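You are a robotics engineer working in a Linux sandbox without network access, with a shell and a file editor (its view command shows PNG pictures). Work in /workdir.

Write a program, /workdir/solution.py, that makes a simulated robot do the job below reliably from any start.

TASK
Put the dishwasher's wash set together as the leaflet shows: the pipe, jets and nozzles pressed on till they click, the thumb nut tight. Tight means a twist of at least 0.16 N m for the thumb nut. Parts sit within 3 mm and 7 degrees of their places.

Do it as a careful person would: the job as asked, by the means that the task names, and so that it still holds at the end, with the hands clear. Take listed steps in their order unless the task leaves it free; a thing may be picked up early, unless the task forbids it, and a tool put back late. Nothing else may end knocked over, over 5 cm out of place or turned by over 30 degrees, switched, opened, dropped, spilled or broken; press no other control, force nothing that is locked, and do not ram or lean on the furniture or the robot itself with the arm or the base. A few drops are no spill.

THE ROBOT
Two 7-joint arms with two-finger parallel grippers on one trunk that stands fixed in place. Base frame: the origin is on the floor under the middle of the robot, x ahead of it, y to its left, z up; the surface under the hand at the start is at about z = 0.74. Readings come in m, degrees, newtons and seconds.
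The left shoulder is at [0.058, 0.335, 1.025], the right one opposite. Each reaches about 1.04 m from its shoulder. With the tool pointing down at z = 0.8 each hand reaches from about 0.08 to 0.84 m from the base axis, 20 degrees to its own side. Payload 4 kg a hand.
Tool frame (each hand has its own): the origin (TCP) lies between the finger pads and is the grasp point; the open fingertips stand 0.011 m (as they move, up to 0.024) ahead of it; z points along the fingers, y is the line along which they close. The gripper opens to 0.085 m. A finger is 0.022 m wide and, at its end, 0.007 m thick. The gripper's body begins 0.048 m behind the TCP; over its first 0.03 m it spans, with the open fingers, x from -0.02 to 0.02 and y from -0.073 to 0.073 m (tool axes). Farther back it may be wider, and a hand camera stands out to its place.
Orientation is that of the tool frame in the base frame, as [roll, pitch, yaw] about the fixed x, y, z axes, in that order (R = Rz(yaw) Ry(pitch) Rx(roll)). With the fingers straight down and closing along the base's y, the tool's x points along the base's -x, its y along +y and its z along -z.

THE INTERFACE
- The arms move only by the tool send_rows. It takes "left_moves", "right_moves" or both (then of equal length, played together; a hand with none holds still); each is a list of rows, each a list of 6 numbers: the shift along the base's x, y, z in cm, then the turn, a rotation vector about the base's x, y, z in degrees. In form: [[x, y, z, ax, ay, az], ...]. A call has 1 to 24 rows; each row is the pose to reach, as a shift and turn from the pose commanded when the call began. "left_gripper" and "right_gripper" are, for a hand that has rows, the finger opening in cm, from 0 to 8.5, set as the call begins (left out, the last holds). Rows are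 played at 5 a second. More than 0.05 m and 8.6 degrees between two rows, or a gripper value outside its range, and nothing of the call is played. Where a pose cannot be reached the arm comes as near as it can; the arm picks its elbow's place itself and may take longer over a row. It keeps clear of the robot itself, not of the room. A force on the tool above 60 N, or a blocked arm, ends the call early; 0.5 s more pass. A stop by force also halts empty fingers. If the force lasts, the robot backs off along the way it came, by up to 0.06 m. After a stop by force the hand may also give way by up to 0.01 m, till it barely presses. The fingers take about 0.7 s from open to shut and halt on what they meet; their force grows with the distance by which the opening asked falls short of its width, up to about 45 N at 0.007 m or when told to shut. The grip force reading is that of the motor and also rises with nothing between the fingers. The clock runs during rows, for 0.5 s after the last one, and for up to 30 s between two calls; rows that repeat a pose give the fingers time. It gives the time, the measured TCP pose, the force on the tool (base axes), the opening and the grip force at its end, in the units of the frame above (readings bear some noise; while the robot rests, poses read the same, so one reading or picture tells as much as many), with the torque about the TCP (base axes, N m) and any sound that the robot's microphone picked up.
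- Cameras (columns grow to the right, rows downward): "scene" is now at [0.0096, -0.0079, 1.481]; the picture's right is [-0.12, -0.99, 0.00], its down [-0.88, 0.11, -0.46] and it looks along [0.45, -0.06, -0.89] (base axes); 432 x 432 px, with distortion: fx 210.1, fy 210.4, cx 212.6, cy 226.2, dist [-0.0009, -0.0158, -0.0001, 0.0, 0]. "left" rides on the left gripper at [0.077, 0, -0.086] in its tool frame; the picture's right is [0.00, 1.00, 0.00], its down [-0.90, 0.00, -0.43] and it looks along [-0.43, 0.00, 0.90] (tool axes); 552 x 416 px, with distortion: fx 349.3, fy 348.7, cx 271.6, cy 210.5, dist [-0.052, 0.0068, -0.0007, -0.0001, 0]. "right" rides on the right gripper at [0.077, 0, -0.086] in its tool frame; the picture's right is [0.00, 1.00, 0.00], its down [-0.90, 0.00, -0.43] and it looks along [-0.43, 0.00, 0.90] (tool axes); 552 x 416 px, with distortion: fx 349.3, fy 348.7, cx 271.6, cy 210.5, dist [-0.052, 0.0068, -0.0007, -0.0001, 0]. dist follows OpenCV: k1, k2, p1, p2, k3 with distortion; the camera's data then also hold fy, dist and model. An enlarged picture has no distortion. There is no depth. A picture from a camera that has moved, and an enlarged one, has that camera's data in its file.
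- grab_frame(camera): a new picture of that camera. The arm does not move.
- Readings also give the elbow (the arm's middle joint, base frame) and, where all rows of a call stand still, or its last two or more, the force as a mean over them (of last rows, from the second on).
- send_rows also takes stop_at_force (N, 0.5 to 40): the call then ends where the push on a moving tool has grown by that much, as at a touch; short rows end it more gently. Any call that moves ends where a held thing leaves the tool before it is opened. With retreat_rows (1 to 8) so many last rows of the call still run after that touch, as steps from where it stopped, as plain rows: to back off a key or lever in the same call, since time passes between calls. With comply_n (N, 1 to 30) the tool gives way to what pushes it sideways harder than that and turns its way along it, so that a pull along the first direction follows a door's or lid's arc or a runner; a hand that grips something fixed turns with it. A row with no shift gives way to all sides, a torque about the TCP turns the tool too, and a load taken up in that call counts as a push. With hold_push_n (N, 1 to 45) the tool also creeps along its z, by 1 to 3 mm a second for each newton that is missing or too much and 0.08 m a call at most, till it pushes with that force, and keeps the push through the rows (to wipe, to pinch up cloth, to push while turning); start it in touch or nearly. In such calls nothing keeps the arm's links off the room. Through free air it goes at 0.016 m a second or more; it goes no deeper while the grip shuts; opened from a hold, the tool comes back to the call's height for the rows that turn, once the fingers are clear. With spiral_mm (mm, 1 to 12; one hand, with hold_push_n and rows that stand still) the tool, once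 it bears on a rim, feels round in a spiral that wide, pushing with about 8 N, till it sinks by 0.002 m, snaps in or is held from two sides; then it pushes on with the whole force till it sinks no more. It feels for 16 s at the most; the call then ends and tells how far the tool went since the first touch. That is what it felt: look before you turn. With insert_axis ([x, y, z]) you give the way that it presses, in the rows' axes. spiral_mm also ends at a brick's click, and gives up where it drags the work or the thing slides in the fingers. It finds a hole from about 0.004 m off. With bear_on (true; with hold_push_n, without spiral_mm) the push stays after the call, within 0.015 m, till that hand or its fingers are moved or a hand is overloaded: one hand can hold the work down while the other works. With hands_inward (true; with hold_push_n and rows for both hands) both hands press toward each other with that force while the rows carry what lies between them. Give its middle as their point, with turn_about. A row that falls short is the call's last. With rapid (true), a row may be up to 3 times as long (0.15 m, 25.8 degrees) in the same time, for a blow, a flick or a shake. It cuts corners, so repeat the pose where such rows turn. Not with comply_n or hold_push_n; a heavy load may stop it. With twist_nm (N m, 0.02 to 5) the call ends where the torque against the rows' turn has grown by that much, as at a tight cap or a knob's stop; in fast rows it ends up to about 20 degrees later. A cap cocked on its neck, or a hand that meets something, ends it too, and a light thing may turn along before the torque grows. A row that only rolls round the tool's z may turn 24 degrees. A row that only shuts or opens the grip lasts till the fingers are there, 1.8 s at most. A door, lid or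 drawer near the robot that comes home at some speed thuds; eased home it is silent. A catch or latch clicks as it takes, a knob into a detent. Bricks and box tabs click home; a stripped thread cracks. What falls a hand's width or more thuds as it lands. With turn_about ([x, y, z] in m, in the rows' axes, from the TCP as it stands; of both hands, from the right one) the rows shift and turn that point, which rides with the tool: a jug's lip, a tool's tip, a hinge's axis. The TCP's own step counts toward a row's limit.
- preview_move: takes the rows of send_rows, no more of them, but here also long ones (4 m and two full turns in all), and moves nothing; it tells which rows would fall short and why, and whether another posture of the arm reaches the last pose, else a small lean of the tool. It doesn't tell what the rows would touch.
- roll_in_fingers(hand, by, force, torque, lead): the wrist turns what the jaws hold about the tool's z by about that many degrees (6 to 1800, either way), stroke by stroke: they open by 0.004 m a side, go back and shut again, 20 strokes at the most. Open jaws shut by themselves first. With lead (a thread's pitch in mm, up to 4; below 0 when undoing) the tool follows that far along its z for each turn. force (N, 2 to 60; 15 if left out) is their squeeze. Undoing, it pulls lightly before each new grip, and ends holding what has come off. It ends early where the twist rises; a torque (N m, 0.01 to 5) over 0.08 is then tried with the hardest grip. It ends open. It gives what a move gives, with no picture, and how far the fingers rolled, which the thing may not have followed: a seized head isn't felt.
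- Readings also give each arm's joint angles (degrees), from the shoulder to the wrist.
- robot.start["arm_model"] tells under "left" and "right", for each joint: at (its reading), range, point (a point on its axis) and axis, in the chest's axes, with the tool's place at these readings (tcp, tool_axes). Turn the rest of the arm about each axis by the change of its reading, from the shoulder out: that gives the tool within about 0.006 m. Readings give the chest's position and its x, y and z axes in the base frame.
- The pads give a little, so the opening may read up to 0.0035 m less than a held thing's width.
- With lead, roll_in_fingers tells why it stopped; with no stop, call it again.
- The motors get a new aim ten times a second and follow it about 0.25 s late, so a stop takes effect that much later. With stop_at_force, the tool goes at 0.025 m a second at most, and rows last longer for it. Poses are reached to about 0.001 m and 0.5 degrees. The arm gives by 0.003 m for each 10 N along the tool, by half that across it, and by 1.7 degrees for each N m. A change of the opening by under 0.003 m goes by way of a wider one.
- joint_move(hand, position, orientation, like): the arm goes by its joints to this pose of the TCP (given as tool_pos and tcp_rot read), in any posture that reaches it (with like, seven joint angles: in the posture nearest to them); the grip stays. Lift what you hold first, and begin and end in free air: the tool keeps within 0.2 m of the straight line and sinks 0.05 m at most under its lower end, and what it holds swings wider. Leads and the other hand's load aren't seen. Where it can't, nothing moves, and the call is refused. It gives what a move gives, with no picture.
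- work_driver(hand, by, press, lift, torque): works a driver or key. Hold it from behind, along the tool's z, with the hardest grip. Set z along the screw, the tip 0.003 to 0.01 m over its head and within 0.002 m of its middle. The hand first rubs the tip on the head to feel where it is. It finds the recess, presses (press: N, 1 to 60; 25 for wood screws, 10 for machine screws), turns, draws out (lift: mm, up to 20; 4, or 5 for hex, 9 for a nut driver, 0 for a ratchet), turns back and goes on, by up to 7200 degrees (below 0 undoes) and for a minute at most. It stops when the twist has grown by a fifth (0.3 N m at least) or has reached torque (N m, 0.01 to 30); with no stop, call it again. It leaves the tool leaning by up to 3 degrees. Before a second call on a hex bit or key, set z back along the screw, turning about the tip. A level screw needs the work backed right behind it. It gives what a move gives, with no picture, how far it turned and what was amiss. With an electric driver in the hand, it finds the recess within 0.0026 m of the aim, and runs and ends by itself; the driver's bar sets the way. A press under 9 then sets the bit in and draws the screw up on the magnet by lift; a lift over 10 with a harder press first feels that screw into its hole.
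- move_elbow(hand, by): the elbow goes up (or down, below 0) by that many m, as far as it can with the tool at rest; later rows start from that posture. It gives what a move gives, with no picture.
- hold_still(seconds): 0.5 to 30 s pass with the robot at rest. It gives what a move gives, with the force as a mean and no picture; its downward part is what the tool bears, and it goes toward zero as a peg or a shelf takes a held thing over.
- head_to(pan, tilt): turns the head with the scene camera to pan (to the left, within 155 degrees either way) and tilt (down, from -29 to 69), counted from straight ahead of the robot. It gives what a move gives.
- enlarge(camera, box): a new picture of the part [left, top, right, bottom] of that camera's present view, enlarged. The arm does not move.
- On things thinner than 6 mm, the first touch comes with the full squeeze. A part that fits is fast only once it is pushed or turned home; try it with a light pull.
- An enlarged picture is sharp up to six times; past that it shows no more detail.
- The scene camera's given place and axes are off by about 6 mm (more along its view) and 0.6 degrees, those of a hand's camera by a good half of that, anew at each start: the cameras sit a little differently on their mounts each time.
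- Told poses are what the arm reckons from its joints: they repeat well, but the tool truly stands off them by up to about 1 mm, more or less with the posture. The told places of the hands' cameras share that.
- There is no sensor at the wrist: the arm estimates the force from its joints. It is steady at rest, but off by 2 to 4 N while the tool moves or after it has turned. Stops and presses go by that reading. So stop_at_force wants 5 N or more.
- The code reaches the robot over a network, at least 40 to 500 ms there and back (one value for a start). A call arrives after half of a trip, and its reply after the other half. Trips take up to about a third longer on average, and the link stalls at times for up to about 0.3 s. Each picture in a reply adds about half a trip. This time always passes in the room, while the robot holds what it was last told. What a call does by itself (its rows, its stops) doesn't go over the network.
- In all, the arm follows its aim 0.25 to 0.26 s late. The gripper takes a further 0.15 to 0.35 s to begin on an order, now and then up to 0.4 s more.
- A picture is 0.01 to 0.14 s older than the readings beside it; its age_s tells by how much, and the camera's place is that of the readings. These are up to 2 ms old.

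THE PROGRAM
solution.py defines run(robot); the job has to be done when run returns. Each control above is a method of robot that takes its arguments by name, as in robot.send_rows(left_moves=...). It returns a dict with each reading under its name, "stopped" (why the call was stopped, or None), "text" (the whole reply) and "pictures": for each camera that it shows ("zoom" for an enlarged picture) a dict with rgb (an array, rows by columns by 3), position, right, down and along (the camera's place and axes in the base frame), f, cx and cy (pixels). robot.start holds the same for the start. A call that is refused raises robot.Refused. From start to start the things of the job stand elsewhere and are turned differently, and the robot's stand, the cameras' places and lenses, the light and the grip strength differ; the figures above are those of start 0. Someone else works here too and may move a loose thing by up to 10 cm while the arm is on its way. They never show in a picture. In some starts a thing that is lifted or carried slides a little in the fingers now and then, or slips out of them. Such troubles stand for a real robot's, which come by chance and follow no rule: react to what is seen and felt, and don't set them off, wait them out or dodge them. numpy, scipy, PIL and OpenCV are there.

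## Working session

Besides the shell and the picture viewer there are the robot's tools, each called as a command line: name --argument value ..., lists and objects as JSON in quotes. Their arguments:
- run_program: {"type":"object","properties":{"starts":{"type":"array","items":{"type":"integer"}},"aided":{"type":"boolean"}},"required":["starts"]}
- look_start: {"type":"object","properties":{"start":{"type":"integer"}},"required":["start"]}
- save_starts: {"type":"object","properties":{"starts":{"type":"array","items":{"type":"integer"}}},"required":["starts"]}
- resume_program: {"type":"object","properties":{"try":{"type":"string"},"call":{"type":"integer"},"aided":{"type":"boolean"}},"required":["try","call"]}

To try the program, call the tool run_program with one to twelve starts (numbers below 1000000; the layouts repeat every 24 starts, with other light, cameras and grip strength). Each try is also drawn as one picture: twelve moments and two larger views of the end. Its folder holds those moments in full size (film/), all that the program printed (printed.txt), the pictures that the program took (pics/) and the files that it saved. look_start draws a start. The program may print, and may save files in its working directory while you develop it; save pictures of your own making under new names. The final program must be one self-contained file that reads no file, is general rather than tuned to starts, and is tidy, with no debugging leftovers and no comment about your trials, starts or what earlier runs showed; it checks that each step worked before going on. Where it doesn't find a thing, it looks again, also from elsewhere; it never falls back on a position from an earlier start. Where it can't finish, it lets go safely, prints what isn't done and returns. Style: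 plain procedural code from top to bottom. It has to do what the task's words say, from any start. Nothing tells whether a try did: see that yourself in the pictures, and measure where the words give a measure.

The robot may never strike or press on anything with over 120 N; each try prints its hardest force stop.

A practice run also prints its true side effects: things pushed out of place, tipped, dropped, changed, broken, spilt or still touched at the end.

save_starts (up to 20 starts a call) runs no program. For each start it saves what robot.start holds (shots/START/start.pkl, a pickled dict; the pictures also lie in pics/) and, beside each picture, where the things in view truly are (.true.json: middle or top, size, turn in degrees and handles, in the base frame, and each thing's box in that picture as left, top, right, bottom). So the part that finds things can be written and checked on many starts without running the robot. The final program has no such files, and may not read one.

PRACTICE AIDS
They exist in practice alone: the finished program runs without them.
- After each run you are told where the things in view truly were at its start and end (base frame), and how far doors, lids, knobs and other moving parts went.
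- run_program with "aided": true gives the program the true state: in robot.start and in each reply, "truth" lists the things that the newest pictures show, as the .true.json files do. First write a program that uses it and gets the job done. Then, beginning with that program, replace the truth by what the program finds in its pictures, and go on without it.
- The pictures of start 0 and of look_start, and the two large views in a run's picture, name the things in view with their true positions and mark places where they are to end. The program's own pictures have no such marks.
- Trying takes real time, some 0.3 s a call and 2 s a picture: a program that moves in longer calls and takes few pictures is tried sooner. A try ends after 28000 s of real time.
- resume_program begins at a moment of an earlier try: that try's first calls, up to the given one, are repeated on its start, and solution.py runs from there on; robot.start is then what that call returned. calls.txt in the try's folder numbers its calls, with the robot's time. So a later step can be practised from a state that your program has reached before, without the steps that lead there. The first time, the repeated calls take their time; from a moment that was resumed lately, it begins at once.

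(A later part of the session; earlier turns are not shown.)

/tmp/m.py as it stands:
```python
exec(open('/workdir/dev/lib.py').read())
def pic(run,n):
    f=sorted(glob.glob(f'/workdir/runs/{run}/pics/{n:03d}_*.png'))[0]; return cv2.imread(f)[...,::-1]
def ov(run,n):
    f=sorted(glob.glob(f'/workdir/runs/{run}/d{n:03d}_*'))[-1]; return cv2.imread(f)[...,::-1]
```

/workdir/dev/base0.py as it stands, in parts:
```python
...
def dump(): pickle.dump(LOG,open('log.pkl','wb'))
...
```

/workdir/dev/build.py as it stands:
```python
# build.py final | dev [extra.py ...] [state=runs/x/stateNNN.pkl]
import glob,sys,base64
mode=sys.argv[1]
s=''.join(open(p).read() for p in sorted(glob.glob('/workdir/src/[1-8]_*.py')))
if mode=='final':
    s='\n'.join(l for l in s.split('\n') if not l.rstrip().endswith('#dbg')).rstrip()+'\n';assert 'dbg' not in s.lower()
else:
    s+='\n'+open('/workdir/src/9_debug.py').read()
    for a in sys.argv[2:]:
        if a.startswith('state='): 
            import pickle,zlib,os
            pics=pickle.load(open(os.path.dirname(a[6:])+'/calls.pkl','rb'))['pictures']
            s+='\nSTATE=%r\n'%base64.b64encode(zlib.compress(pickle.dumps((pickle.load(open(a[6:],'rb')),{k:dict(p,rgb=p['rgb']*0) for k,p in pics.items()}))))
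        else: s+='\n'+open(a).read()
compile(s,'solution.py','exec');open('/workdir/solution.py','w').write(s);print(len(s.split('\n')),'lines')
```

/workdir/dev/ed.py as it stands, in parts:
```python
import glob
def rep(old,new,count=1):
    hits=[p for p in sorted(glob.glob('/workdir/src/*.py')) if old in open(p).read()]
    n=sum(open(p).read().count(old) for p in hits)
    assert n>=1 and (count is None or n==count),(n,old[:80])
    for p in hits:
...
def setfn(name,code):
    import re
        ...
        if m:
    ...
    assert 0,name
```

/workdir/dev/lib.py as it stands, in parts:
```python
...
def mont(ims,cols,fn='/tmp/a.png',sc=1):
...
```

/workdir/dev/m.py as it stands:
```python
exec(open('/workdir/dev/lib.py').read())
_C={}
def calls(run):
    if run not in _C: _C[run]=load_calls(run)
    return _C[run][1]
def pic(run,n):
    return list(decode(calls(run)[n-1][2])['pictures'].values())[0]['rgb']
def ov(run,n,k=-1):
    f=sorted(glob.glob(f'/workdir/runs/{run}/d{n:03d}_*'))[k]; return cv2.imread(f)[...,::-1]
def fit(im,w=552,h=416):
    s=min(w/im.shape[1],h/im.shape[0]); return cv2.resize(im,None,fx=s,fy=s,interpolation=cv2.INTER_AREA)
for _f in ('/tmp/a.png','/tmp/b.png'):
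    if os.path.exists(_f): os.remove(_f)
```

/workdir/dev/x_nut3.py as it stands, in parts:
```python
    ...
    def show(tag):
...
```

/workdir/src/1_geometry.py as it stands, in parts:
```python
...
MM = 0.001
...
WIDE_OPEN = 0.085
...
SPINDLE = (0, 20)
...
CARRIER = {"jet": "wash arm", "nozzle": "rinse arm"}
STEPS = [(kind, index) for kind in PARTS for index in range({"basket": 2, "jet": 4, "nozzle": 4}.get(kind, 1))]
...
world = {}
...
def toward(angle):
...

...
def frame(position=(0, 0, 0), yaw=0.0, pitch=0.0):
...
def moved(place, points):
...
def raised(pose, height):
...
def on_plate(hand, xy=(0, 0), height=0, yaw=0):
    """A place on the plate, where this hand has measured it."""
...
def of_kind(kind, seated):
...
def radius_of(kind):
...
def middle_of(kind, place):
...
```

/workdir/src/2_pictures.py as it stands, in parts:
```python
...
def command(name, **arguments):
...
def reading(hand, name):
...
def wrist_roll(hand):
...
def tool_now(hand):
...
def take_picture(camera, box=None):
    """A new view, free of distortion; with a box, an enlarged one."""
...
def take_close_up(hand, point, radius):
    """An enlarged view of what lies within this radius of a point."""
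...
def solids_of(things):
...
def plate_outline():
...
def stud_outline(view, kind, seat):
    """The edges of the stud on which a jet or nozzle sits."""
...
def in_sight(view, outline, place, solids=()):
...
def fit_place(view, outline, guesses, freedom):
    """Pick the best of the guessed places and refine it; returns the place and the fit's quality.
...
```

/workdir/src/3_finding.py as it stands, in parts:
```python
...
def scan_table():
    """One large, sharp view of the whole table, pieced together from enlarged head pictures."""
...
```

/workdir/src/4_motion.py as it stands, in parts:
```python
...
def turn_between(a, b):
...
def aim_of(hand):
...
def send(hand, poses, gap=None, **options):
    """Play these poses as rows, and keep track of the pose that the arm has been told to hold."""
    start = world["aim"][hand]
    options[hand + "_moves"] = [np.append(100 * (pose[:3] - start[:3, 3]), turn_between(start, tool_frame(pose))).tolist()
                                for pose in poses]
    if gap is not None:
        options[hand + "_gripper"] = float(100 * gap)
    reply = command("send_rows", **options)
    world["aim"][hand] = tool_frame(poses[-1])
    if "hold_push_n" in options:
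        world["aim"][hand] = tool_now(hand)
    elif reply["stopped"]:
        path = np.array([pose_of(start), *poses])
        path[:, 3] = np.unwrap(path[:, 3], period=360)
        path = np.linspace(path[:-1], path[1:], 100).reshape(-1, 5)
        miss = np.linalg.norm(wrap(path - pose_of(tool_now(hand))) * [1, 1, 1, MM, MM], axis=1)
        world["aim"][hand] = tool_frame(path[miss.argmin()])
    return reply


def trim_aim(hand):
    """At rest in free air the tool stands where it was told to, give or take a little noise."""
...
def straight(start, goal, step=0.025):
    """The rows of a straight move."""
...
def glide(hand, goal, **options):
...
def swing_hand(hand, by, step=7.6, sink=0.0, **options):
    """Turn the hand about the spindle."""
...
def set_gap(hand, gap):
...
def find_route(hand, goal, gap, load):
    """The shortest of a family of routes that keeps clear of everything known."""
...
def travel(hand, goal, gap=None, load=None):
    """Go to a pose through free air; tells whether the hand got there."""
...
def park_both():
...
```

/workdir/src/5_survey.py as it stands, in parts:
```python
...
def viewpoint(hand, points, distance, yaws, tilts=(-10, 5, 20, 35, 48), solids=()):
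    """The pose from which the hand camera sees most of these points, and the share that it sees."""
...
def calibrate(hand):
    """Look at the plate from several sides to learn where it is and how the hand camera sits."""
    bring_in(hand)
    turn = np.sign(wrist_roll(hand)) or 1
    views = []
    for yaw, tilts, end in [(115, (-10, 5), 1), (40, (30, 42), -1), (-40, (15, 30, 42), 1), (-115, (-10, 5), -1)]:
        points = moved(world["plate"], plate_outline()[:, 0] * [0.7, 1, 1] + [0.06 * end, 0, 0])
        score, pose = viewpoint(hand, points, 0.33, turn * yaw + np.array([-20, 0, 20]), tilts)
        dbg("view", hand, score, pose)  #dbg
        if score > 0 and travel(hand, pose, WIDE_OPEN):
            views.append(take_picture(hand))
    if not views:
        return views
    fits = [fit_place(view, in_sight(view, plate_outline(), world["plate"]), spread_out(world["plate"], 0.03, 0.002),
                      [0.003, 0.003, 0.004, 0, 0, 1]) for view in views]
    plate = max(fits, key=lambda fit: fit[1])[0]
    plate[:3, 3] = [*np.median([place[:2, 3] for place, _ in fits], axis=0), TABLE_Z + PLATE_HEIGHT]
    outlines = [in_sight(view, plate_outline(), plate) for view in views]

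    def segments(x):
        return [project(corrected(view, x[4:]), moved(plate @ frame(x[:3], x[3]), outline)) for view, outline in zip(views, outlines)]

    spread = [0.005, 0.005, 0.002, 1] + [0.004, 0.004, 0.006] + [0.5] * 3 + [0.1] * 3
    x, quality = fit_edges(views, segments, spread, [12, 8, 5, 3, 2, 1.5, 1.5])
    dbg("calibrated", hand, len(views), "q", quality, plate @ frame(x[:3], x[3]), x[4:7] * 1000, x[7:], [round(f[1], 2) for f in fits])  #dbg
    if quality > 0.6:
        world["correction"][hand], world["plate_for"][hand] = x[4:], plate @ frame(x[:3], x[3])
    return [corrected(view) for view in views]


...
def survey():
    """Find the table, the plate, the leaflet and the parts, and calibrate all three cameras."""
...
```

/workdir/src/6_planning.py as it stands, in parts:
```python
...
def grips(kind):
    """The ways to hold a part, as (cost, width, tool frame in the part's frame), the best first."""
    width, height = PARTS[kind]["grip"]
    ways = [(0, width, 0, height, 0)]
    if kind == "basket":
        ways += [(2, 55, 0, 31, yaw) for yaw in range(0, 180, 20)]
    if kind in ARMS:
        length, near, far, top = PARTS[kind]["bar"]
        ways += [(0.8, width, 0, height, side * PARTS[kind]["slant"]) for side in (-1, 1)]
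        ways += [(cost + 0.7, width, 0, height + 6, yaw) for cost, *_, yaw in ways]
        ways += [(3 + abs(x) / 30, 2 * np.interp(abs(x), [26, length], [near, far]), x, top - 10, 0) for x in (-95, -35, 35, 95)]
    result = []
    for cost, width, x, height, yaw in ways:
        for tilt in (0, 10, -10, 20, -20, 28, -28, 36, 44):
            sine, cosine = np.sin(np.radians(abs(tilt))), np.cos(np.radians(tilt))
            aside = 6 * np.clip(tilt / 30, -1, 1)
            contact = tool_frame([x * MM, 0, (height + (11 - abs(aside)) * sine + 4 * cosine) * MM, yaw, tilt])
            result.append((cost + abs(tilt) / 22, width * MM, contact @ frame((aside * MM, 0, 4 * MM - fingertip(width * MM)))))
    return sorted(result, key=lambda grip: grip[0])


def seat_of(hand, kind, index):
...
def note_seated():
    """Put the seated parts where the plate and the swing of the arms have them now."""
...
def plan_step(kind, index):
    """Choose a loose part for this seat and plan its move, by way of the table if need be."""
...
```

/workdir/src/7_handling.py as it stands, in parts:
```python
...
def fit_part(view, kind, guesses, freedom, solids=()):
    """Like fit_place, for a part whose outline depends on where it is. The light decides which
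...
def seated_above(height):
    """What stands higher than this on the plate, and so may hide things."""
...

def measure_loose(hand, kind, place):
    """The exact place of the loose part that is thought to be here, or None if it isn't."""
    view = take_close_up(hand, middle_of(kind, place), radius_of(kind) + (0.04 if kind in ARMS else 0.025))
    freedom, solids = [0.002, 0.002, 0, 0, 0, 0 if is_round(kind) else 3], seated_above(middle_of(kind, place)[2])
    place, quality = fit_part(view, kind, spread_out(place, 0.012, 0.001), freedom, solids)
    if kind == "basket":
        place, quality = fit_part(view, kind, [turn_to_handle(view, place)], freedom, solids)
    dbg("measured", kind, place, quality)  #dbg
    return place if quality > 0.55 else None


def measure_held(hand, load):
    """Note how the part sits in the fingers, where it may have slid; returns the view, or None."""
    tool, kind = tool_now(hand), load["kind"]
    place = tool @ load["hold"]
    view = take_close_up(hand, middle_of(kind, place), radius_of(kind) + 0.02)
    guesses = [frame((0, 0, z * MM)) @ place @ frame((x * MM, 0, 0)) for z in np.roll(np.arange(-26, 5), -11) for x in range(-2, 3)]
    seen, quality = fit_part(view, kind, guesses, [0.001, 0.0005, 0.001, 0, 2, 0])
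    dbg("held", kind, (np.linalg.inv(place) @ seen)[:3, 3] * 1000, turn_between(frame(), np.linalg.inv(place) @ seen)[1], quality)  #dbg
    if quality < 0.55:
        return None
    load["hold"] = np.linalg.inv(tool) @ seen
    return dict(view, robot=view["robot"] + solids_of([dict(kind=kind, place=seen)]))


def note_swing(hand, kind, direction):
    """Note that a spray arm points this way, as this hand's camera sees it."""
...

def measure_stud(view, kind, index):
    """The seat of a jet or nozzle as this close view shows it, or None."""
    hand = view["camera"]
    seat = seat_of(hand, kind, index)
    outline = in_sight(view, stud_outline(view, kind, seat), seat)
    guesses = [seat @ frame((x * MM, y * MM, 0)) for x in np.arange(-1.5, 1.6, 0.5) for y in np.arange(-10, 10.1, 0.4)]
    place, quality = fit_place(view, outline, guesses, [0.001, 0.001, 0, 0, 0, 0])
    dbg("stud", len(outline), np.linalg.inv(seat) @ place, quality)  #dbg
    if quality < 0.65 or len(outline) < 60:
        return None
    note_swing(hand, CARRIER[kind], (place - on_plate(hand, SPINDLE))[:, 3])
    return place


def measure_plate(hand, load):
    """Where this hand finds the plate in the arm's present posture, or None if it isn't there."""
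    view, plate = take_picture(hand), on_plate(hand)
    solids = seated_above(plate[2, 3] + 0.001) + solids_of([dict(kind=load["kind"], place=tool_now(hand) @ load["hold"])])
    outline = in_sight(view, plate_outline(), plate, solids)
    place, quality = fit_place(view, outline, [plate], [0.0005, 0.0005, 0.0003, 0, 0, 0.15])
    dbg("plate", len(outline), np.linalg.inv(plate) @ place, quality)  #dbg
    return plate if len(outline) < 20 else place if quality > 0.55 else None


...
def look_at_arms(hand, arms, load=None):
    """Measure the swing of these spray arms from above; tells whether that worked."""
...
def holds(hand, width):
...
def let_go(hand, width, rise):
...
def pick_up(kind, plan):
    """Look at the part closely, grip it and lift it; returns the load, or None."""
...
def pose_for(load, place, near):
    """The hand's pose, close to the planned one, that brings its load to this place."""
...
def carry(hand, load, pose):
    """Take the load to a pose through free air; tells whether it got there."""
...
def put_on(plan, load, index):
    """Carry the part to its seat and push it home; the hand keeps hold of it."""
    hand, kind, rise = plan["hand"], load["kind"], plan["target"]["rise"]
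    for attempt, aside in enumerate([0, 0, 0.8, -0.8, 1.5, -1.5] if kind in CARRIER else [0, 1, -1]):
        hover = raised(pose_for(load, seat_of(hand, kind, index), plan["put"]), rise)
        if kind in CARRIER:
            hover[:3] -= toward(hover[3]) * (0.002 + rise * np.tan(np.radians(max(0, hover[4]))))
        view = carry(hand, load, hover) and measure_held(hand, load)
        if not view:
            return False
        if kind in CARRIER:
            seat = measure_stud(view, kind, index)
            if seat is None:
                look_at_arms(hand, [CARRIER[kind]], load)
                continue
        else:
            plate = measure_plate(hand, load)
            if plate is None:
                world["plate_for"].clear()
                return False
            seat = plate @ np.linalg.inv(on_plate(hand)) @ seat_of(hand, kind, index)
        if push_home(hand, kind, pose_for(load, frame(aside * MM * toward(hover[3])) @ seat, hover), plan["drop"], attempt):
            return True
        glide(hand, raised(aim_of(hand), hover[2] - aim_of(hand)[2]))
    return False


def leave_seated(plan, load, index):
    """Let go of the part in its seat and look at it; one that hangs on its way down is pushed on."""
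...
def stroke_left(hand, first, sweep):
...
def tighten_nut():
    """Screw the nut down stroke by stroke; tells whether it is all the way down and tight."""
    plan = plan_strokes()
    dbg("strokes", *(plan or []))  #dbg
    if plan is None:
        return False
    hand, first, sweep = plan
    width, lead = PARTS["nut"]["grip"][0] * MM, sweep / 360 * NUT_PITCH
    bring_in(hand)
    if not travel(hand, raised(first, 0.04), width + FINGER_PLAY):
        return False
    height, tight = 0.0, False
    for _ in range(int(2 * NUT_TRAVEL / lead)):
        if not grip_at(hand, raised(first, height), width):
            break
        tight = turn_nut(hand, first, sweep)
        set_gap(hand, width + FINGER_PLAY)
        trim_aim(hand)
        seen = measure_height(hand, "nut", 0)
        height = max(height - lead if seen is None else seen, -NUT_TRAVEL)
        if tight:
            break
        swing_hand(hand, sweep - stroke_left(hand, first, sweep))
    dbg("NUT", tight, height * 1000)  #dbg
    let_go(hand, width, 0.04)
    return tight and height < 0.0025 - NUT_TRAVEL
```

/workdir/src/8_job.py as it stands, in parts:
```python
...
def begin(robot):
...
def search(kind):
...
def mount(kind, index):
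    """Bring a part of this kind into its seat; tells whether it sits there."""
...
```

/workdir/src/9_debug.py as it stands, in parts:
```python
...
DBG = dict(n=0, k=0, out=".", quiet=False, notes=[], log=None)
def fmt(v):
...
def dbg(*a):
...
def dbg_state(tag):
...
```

```bash
cd /workdir; python - <<'E'
import re,glob,numpy as np
np.set_printoptions(precision=2,suppress=True,linewidth=200)
G=[];P=[]
for run in sorted(glob.glob('runs/01[78]_*')):
    step='';first=True
    for l in open(run+'/log.txt'):
        w=l.split()
        if w[2]=='=====': step=' '.join(w[3:]);first=True
        if step in('tighten','straighten'): continue
        v=lambda: [float(x) for x in re.search(r'\((.*?)\)',l).group(1).split()]
        if w[2]=='plan': hand=w[3]
        if w[2]=='gripped' and ('jet' in step or 'nozzle' in step): G.append(v())
        if w[2]=='held': H=v()+[float(w[-2])]
        if w[2]=='stud': S=[float(w[4][1:]),float(w[5])]
        if w[2]=='>' and 'stop_at' in l: yt=[float(x) for x in re.search(r'y(\S+) t(\S+)\]',l).groups()]
        if w[2]=='pushed' and 'nozzle' in step and first: first=False;P.append((run[-2:],hand[0],step[-2],w[-1],H,S,yt,v()))
G=np.array(G);print(G.mean(0),G.std(0),np.percentile(np.hypot(*G[:,:2].T),[50,80,95]))
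for p in P:
    if p[2] in '23': print(*p)
E
```

```text
[-0.02 -0.01 -0.07] [0.27 0.3  0.37] [0.33 0.51 0.71]
t2 r 2 snap [0.718, 0.4, 1.48, 0.152] [-0.2, 0.6] [4.0, 1.0] [0.455, 1.21, -6.22]
t2 r 3 None [0.31, 0.386, 0.449, -0.215] [0.5, 1.1] [-11.0, -0.0] [0.887, 0.411, 0.0481]
t3 r 2 snap [0.873, -0.236, -1.25, -0.613] [0.7, -0.4] [167.0, -11.0] [-1.56, 2.53, -9.01]
t3 l 3 snap [-0.0627, 0.0954, -2.43, 0.217] [1.5, 0.5] [-14.0, 37.0] [-0.627, -0.926, -9.3]
t7 r 2 snap [-0.187, 0.0883, 0.125, -0.361] [1.0, 1.9] [2.0, 0.0] [-0.701, 0.788, -7.68]
t7 r 3 snap [0.14, 0.131, 0.241, -0.0983] [1.1, 0.9] [2.0, 1.0] [0.531, 0.936, -7.96]
25 l 2 None [0.232, -0.321, 0.38, -0.357] [-0.1, -1.2] [-90.0, -0.0] [1.06, 0.355, -0.919]
25 l 3 None [0.316, -0.32, 1.17, 0.0012] [0.6, -0.4] [-101.0, -0.0] [1.93, -0.345, -2.73]
26 r 2 None [0.605, -0.275, 0.585, -0.169] [0.4, -0.3] [-13.0, -0.0] [0.193, 2.15, -0.972]
26 r 3 None [0.422, -0.297, 0.504, -0.256] [0.3, 0.3] [-17.0, -0.0] [0.737, 0.778, -1.85]
29 r 2 None [-0.201, -0.386, 0.0468, -0.158] [-0.8, -0.8] [7.0, 0.0] [1.0, 0.172, -1.45]
29 r 3 snap [0.297, -0.425, 0.43, -0.0831] [-0.1, 0.2] [21.0, 0.0] [0.101, 0.863, -7.27]
30 r 2 snap [0.936, -0.0386, 0.701, -0.151] [0.4, 0.6] [16.0, 0.0] [0.248, 1.41, -7.1]
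30 r 3 None [0.202, -0.0449, -0.367, -0.43] [1.0, -0.1] [0.0, 20.0] [0.78, 0.964, -0.793]
31 r 2 snap [0.397, -0.0467, 0.575, -0.227] [0.9, 0.8] [15.0, 0.0] [-0.44, 0.725, -7.13]
31 r 3 snap [0.518, -0.0511, 0.404, -0.581] [1.1, 1.1] [-0.0, -0.0] [0.541, 1.01, -7.3]
32 r 2 snap [0.269, 0.116, -0.692, 0.119] [0.4, 0.7] [14.0, -0.0] [0.709, 0.855, -4.62]
35 l 2 snap [1.12, -0.454, 1.04, -0.172] [-0.3, -1.2] [-102.0, 0.0] [1.46, -1.45, -6.76]
35 l 3 None [0.551, -0.446, 1.27, 0.0641] [0.2, -1.3] [-116.0, -0.0] [1.26, -0.428, 0.374]
```

```bash
cd /workdir; f=$(ls shots/0/pics/*scene*.true.json | head -1); python -c "
import json;d=json.load(open('$f'));print(json.dumps(d)[:700])"; python - <<'E'
exec(open('/workdir/dev/m.py').read())
ims=[]
for run,n in [('018_start26',233),('018_start26',250),('018_start25',233),('018_start29',221),('018_start35',220),('018_start27',150)]:
    fs=sorted(glob.glob(f'/workdir/runs/{run}/d{n:03d}_*'))
    a=cv2.imread(fs[-2])[...,::-1];b=cv2.imread(fs[-1])[...,::-1]
    im=np.vstack([b[:135],a[135:]])[:300,196:356]
    ims.append(cv2.resize(im,None,fx=1.6,fy=1.6,interpolation=cv2.INTER_CUBIC))
mont(ims,6)
E
```

```text
{"time_s": 0.0, "things": [{"name": "sump plate", "centre": [0.498, -0.111, 0.844], "size": [0.33, 0.19, 0.209], "yaw": -90.0, "tilt": 0, "foot_top_z": [0.74, 0.949], "box": [180, 162, 268, 223]}, {"name": "filter basket", "centre": [0.679, -0.126, 0.768], "size": [0.056, 0.053, 0.056], "yaw": -176.0, "tilt": 0, "foot_top_z": [0.74, 0.796], "box": [214, 157, 226, 172]}, {"name": "filter basket", "centre": [0.487, -0.365, 0.768], "size": [0.056, 0.053, 0.056], "yaw": -169.0, "tilt": 0, "foot_top_z": [0.74, 0.796], "box": [276, 187, 290, 203]}, {"name": "bearing ring", "centre": [0.679, 0.341, 0.745], "size": [0.032, 0.032, 0.01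], "yaw": 35.0, "tilt": 0, "foot_top_z": [0.74, 0.75], "box": [112
```

View /tmp/a.png

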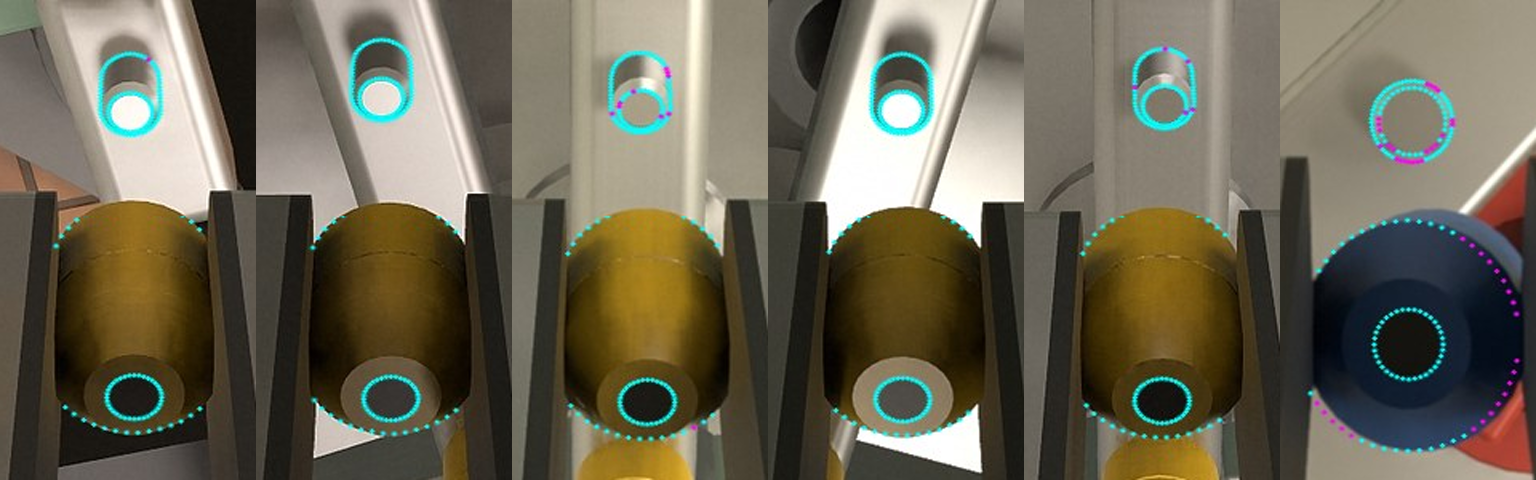

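```bash
cd /workdir; python - <<'E'
import re,glob,numpy as np,collections
np.set_printoptions(precision=2,suppress=True,linewidth=220)
for run in sorted(glob.glob('runs/01[78]_*')):
    D=collections.defaultdict(list)
    for l in open(run+'/log.txt'):
        w=l.split()
        if w[2]=='plan': hand=w[3][0];first=True;tilt=float(re.search(r' t(\S+)\]',l).group(1))
        if w[2]=='held' and first and abs(tilt)<11:
            first=False;v=[float(x) for x in re.search(r'\((.*?)\)',l).group(1).split()]
            if w[3] in('jet','nozzle'): D[w[3][0]+hand].append('%.1f,%.1f'%(v[0],v[2]))
    if D: print(run[-2:],*[k+': '+' '.join(v)+' |' for k,v in D.items()])
E
```

```text
t2 jl: -0.7,-1.9 -0.7,-1.6 -1.1,-2.7 -1.0,-1.7 | nr: 0.5,0.6 0.2,-0.6 0.7,1.5 0.3,0.4 |
t3 jl: -0.1,-0.2 -0.1,-0.2 | nl: 0.2,-0.4 | nr: 0.9,-1.2 |
t7 jl: -1.4,-2.9 -0.6,-2.6 -0.7,-2.4 -0.7,-2.3 | nr: -0.2,-0.1 -0.2,-0.1 -0.2,0.1 0.1,0.2 |
25 jl: -0.2,-0.6 0.1,0.2 0.1,0.3 | nl: 0.4,0.4 0.4,0.3 0.2,0.4 0.3,1.2 |
26 jl: -0.9,-2.1 -0.3,-0.1 -0.1,-0.9 1.0,0.1 | nr: 1.0,1.0 0.4,0.6 0.6,0.6 0.4,0.5 |
27 jl: -0.0,-0.2 -0.1,-0.3 |
28 jl: -0.3,-2.3 -1.2,-2.9 -1.4,-3.0 | jr: -0.2,0.1 | nl: -0.3,-1.3 -1.2,-0.2 -0.3,-1.2 -0.1,-1.2 -0.1,-1.3 -1.2,-3.1 -0.1,-1.1 -0.2,-1.2 -0.7,-1.8 | nr: 0.4,0.5 |
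29 jl: 1.3,2.3 1.3,2.3 1.4,2.3 1.3,2.3 | nr: -0.9,-0.7 -0.4,-0.2 -0.2,0.0 0.3,0.4 |
30 jl: 0.8,1.6 | nr: 0.8,0.8 -0.3,-0.1 0.9,0.7 |
31 jl: 1.1,0.8 0.1,0.6 0.8,0.5 0.2,0.3 | nr: -0.1,0.0 -0.8,-0.6 0.4,0.6 0.5,0.4 |
32 jl: 0.5,0.2 -0.3,-0.1 -0.3,-0.1 | nl: 0.2,0.8 | nr: 0.3,-0.7 |
35 jl: 0.2,0.2 0.2,0.3 -0.1,0.2 | nl: 0.4,0.6 0.5,0.5 1.1,1.0 0.6,1.3 |
```

```bash
cd /workdir; cat > /tmp/e.py <<'E'
import sys; sys.path.insert(0,'/workdir/dev')
from ed import *
rep('''        trim_aim(hand)
        seen = measure_height''','''        seen = measure_height''')
rep('''        swing_hand(hand, sweep - stroke_left(hand, first, sweep))
''','''        swing_hand(hand, sweep - stroke_left(hand, first, sweep))
        trim_aim(hand)
''')
rep('''    if "hold_push_n" in options:''','''    if "hold_push_n" in options or reply["stopped"] and "twist_nm" in options:''')
rep("2 * np.interp(abs(x), [26, length], [near, far])","2.2 * np.interp(abs(x), [26, length], [near, far])")
rep("spread = [0.005, 0.005, 0.002, 1]","spread = [0.005, 0.005, 0.001, 1]")
setfn('measure_held','''def measure_held(hand, load):
    """Note how the part sits in the fingers, where it may have slid; tells whether it shows there."""
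    tool, kind = tool_now(hand), load["kind"]
    place = tool @ load["hold"]
    view = take_close_up(hand, middle_of(kind, place), radius_of(kind) + 0.02)
    fits = []
    for slide in range(0, 25, 6):
        guesses = [frame((0, 0, (z - slide) * MM)) @ place @ frame((x * MM, 0, 0)) for z in range(-3, 4) for x in range(-2, 3)]
        fits.append(fit_part(view, kind, guesses, [0.001, 0.0005, 0.001, 0, 2, 0]))
    seen, quality = max(fits, key=lambda fit: fit[1])
    dbg("held", kind, (np.linalg.inv(place) @ seen)[:3, 3] * 1000, turn_between(frame(), np.linalg.inv(place) @ seen)[1], quality)  #dbg
    if quality > 0.55:
        load["hold"] = np.linalg.inv(tool) @ seen
    return quality > 0.55
''')
setfn('measure_stud','''def measure_stud(hand, load, index):
    """The seat of the jet or nozzle that the hand holds above it, or None if its stud doesn't show."""
    kind = load["kind"]
    seat = seat_of(hand, kind, index)
    view = take_close_up(hand, seat[:3, 3], 0.025)
    outline = in_sight(view, stud_outline(view, kind, seat), seat, solids_held(hand, load))
    guesses = [seat @ frame((x * MM, y * MM, 0)) for x in np.arange(-1.5, 1.6, 0.5) for y in np.arange(-14, 14.1, 0.4)]
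    place, quality = fit_place(view, outline, guesses, [0.001, 0.001, 0, 0, 0, 0])
    dbg("stud", len(outline), np.linalg.inv(seat) @ place, quality)  #dbg
    if quality < 0.7 or len(outline) < 60:
        return None
    note_swing(hand, CARRIER[kind], (place - on_plate(hand, SPINDLE))[:, 3])
    return place
''')
rep('''def measure_loose(''','''def solids_held(hand, load):
    return solids_of([dict(kind=load["kind"], place=tool_now(hand) @ load["hold"])])


def measure_loose(''')
rep('''seated_above(plate[2, 3] + 0.001) + solids_of([dict(kind=load["kind"], place=tool_now(hand) @ load["hold"])])''','''seated_above(plate[2, 3] + 0.001) + solids_held(hand, load)''')
rep('''        view = carry(hand, load, hover) and measure_held(hand, load)
        if not view:''','''        if not (carry(hand, load, hover) and measure_held(hand, load)):''')
rep("measure_stud(view, kind, index)","measure_stud(hand, load, index)")
E
python /tmp/e.py
python - <<'E'
import pickle
for s in range(24,36):
    st=pickle.load(open(f'/workdir/runs/018_start{s}/calls.pkl','rb'));print(s,round(st['pictures']['scene']['f']*10),end='; ')
E
cat > dev/x_drop.py <<'E'
def snapshot(tag, views, truth):
    pickle.dump(dict(tag=tag, truth=truth, world={k: v for k, v in world.items() if k not in ("robot", "reading")},
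                     views=[dict(v, rgb=cv2.imencode(".png", v["rgb"])[1].tobytes()) for v in views]), open("drop%03d.pkl" % DBG["n"], "wb"))
NAMES = {"basket": "filter basket", "pipe": "overflow pipe", "ring": "bearing ring", "jet": "wash jet", "nozzle": "rinse nozzle", "nut": "thumb nut"}
TRUTH = []
_dbg_call = dbg_call
def dbg_call(name, arguments, reply):
    _dbg_call(name, arguments, reply)
    t = reply.get("truth") if reply.get("pictures") else None
    for x in (t["things"] if isinstance(t, dict) else t or []):
        if not any(y["name"] == x["name"] and y["centre"] == x["centre"] for y in TRUTH): TRUTH.append(x)
def drop_one(kind, index, share, fallen):
    for _ in range(4):
        plan = plan_step(kind, index)
        load = plan and pick_up(kind, plan)
        if load: break
        if not plan: search(kind)
    else: return
    hand = plan["hand"]
    hover = raised(pose_for(load, seat_of(hand, kind, index), plan["put"]), plan["target"]["rise"])
    poses = find_route(hand, hover, load["width"], load)[3::3]
    over = [i for i, p in enumerate(poses) if (np.abs(moved(np.linalg.inv(world["plate"]), p[:3]))[:2] < [0.175, 0.105]).all()]
    k = max(1, over[int(share * (len(over) - 1))])
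    for part in np.array_split(poses[:k], 1 + (k - 1) // 22): send(hand, part)
    if not holds(hand, load["width"]): k = 0
    if k: send(hand, [poses[k], poses[min(k + 1, len(poses) - 1)]], load["width"] + 0.006)
    command("hold_still", seconds=1.5)
    where = aim_of(hand); set_gap(hand, WIDE_OPEN if kind not in CARRIER else .05); glide(hand, raised(aim_of(hand), 0.05))
    TRUTH.clear(); views = [take_picture(hand)]
    turn = np.sign(wrist_roll(hand)) or 1
    for yaw, tilts, end in [(115, (-10, 5), 1), (0, (15, 30, 42), 0), (-115, (-10, 5), -1)]:
        points = moved(world["plate"], plate_outline()[:, 0])
        score, pose = viewpoint(hand, points, 0.36, turn * yaw + np.array([-20, 0, 20]), tilts)
        if score > 0 and travel(hand, pose, WIDE_OPEN): views.append(take_picture(hand))
    new = [t for t in TRUTH if t["name"] == NAMES.get(kind, kind) and all(np.linalg.norm(np.array(t["centre"])[:2] - p[:2]) > .008 for p in fallen + [x["place"][:3, 3] for x in of_kind(kind, False)])]
    print("DROP", kind, "share %.1f" % share, np.round(moved(np.linalg.inv(world["plate"]), where[:3]) * 1000), "->", [(np.round(moved(np.linalg.inv(world["plate"]), t["centre"]) * 1000).tolist(), t["tilt"]) for t in new])
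    for t in new[:1]:
        c = np.array(t["centre"]); fallen.append(c)
        pts = c + radius_of(kind) * toward(np.arange(0, 360, 30))
        for yaws in (turn * np.array([-120, -90, -60, -30]), turn * np.array([30, 60, 90, 120])):
            score, pose = viewpoint(hand, pts, 0.26, yaws, solids=seated_above(c[2] + 0.015))
            if score > 0 and travel(hand, pose, WIDE_OPEN): views += [take_picture(hand), take_close_up(hand, c, radius_of(kind) + 0.035)]
    park_both(); views.append(scan_table())
    snapshot((kind, index, new), views, list(TRUTH))
def touches(index):
    for _ in range(4):
        plan = plan_step("nozzle", index); load = pick_up("nozzle", plan)
        if load: break
    hand, rise = plan["hand"], plan["target"]["rise"]
    for slow in (0, 1):
        for dx, dy in [(d, 0) for d in (0, -.4, .4, -.8, .8, -1.2, 1.2)] + [(0, d) for d in (0, -.4, .4, -.8, .8, -1.2, 1.2)]:
            for _ in range(3):
                hover = raised(pose_for(load, seat_of(hand, "nozzle", index), plan["put"]), rise); hover[:3] -= toward(hover[3]) * 0.002
                if not (carry(hand, load, hover) and measure_held(hand, load)): print("lost"); return
                seat = measure_stud(hand, load, index)
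                if seat is not None: break
                look_at_arms(hand, ["rinse arm"], load)
            goal = pose_for(load, seat @ frame((dx * MM, dy * MM, 0)), hover); above = raised(goal, 0.015)
            way = [*straight(aim_of(hand), above), above] + (straight(raised(goal, .010), raised(goal, -.0005), 0.001) if slow else straight(above, raised(goal, -.0005)))
            r = send(hand, way, stop_at_force=20)
            print("TOUCH", index, "slow" if slow else "fast", dx, dy, "swing %.1f" % world["swing"]["rinse arm"], fmt((reading(hand, "tool_pos") - goal[:3]) * 1000), "F", reading(hand, "wrist_force"), r.get("heard"), "tilt %.1f" % goal[4])
            if r.get("heard"): let_go(hand, load["width"], .05); return
            glide(hand, raised(aim_of(hand), hover[2] - aim_of(hand)[2]))
    put_on(plan, load, index) and leave_seated(plan, load, index)
def run(robot):
    begin(robot)
    key = round(robot.start["pictures"]["scene"]["f"] * 10); rng = np.random.default_rng(key)
    first, drops = MODES[key]
    survey()
    for kind, index in STEPS[:first]:
        dbg_state((kind, index))
        if not mount(kind, index): print("not done", kind, index); return
        world["done"].append((kind, index)); note_seated()
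    if drops is None:
        for index in (2, 3):
            touches(index); world["done"].append(("nozzle", index)); note_seated()
        return
    fallen = []
    for i in drops:
        dbg_state(("drop", STEPS[i])); drop_one(*STEPS[i], min(1, rng.random() * 1.4), fallen)
E
```

```text
24 2432; 25 2374; 26 2304; 27 2185; 28 2316; 29 2378; 30 2119; 31 2121; 32 2180; 33 2197; 34 2137; 35 2379; 
```

```bash
cd /workdir; cat >> dev/x_drop.py <<'E'
MODES = {2304: (13, None), 2374: (13, None), 2378: (0, [0, 1, 2, 3]), 2119: (2, [2, 3, 4]), 2121: (5, range(5, 11)), 2379: (11, range(11, 16)), 2197: (5, range(5, 11)), 2316: (11, range(11, 16))}
E
python dev/build.py dev dev/x_drop.py
```

```text
1742 lines
```

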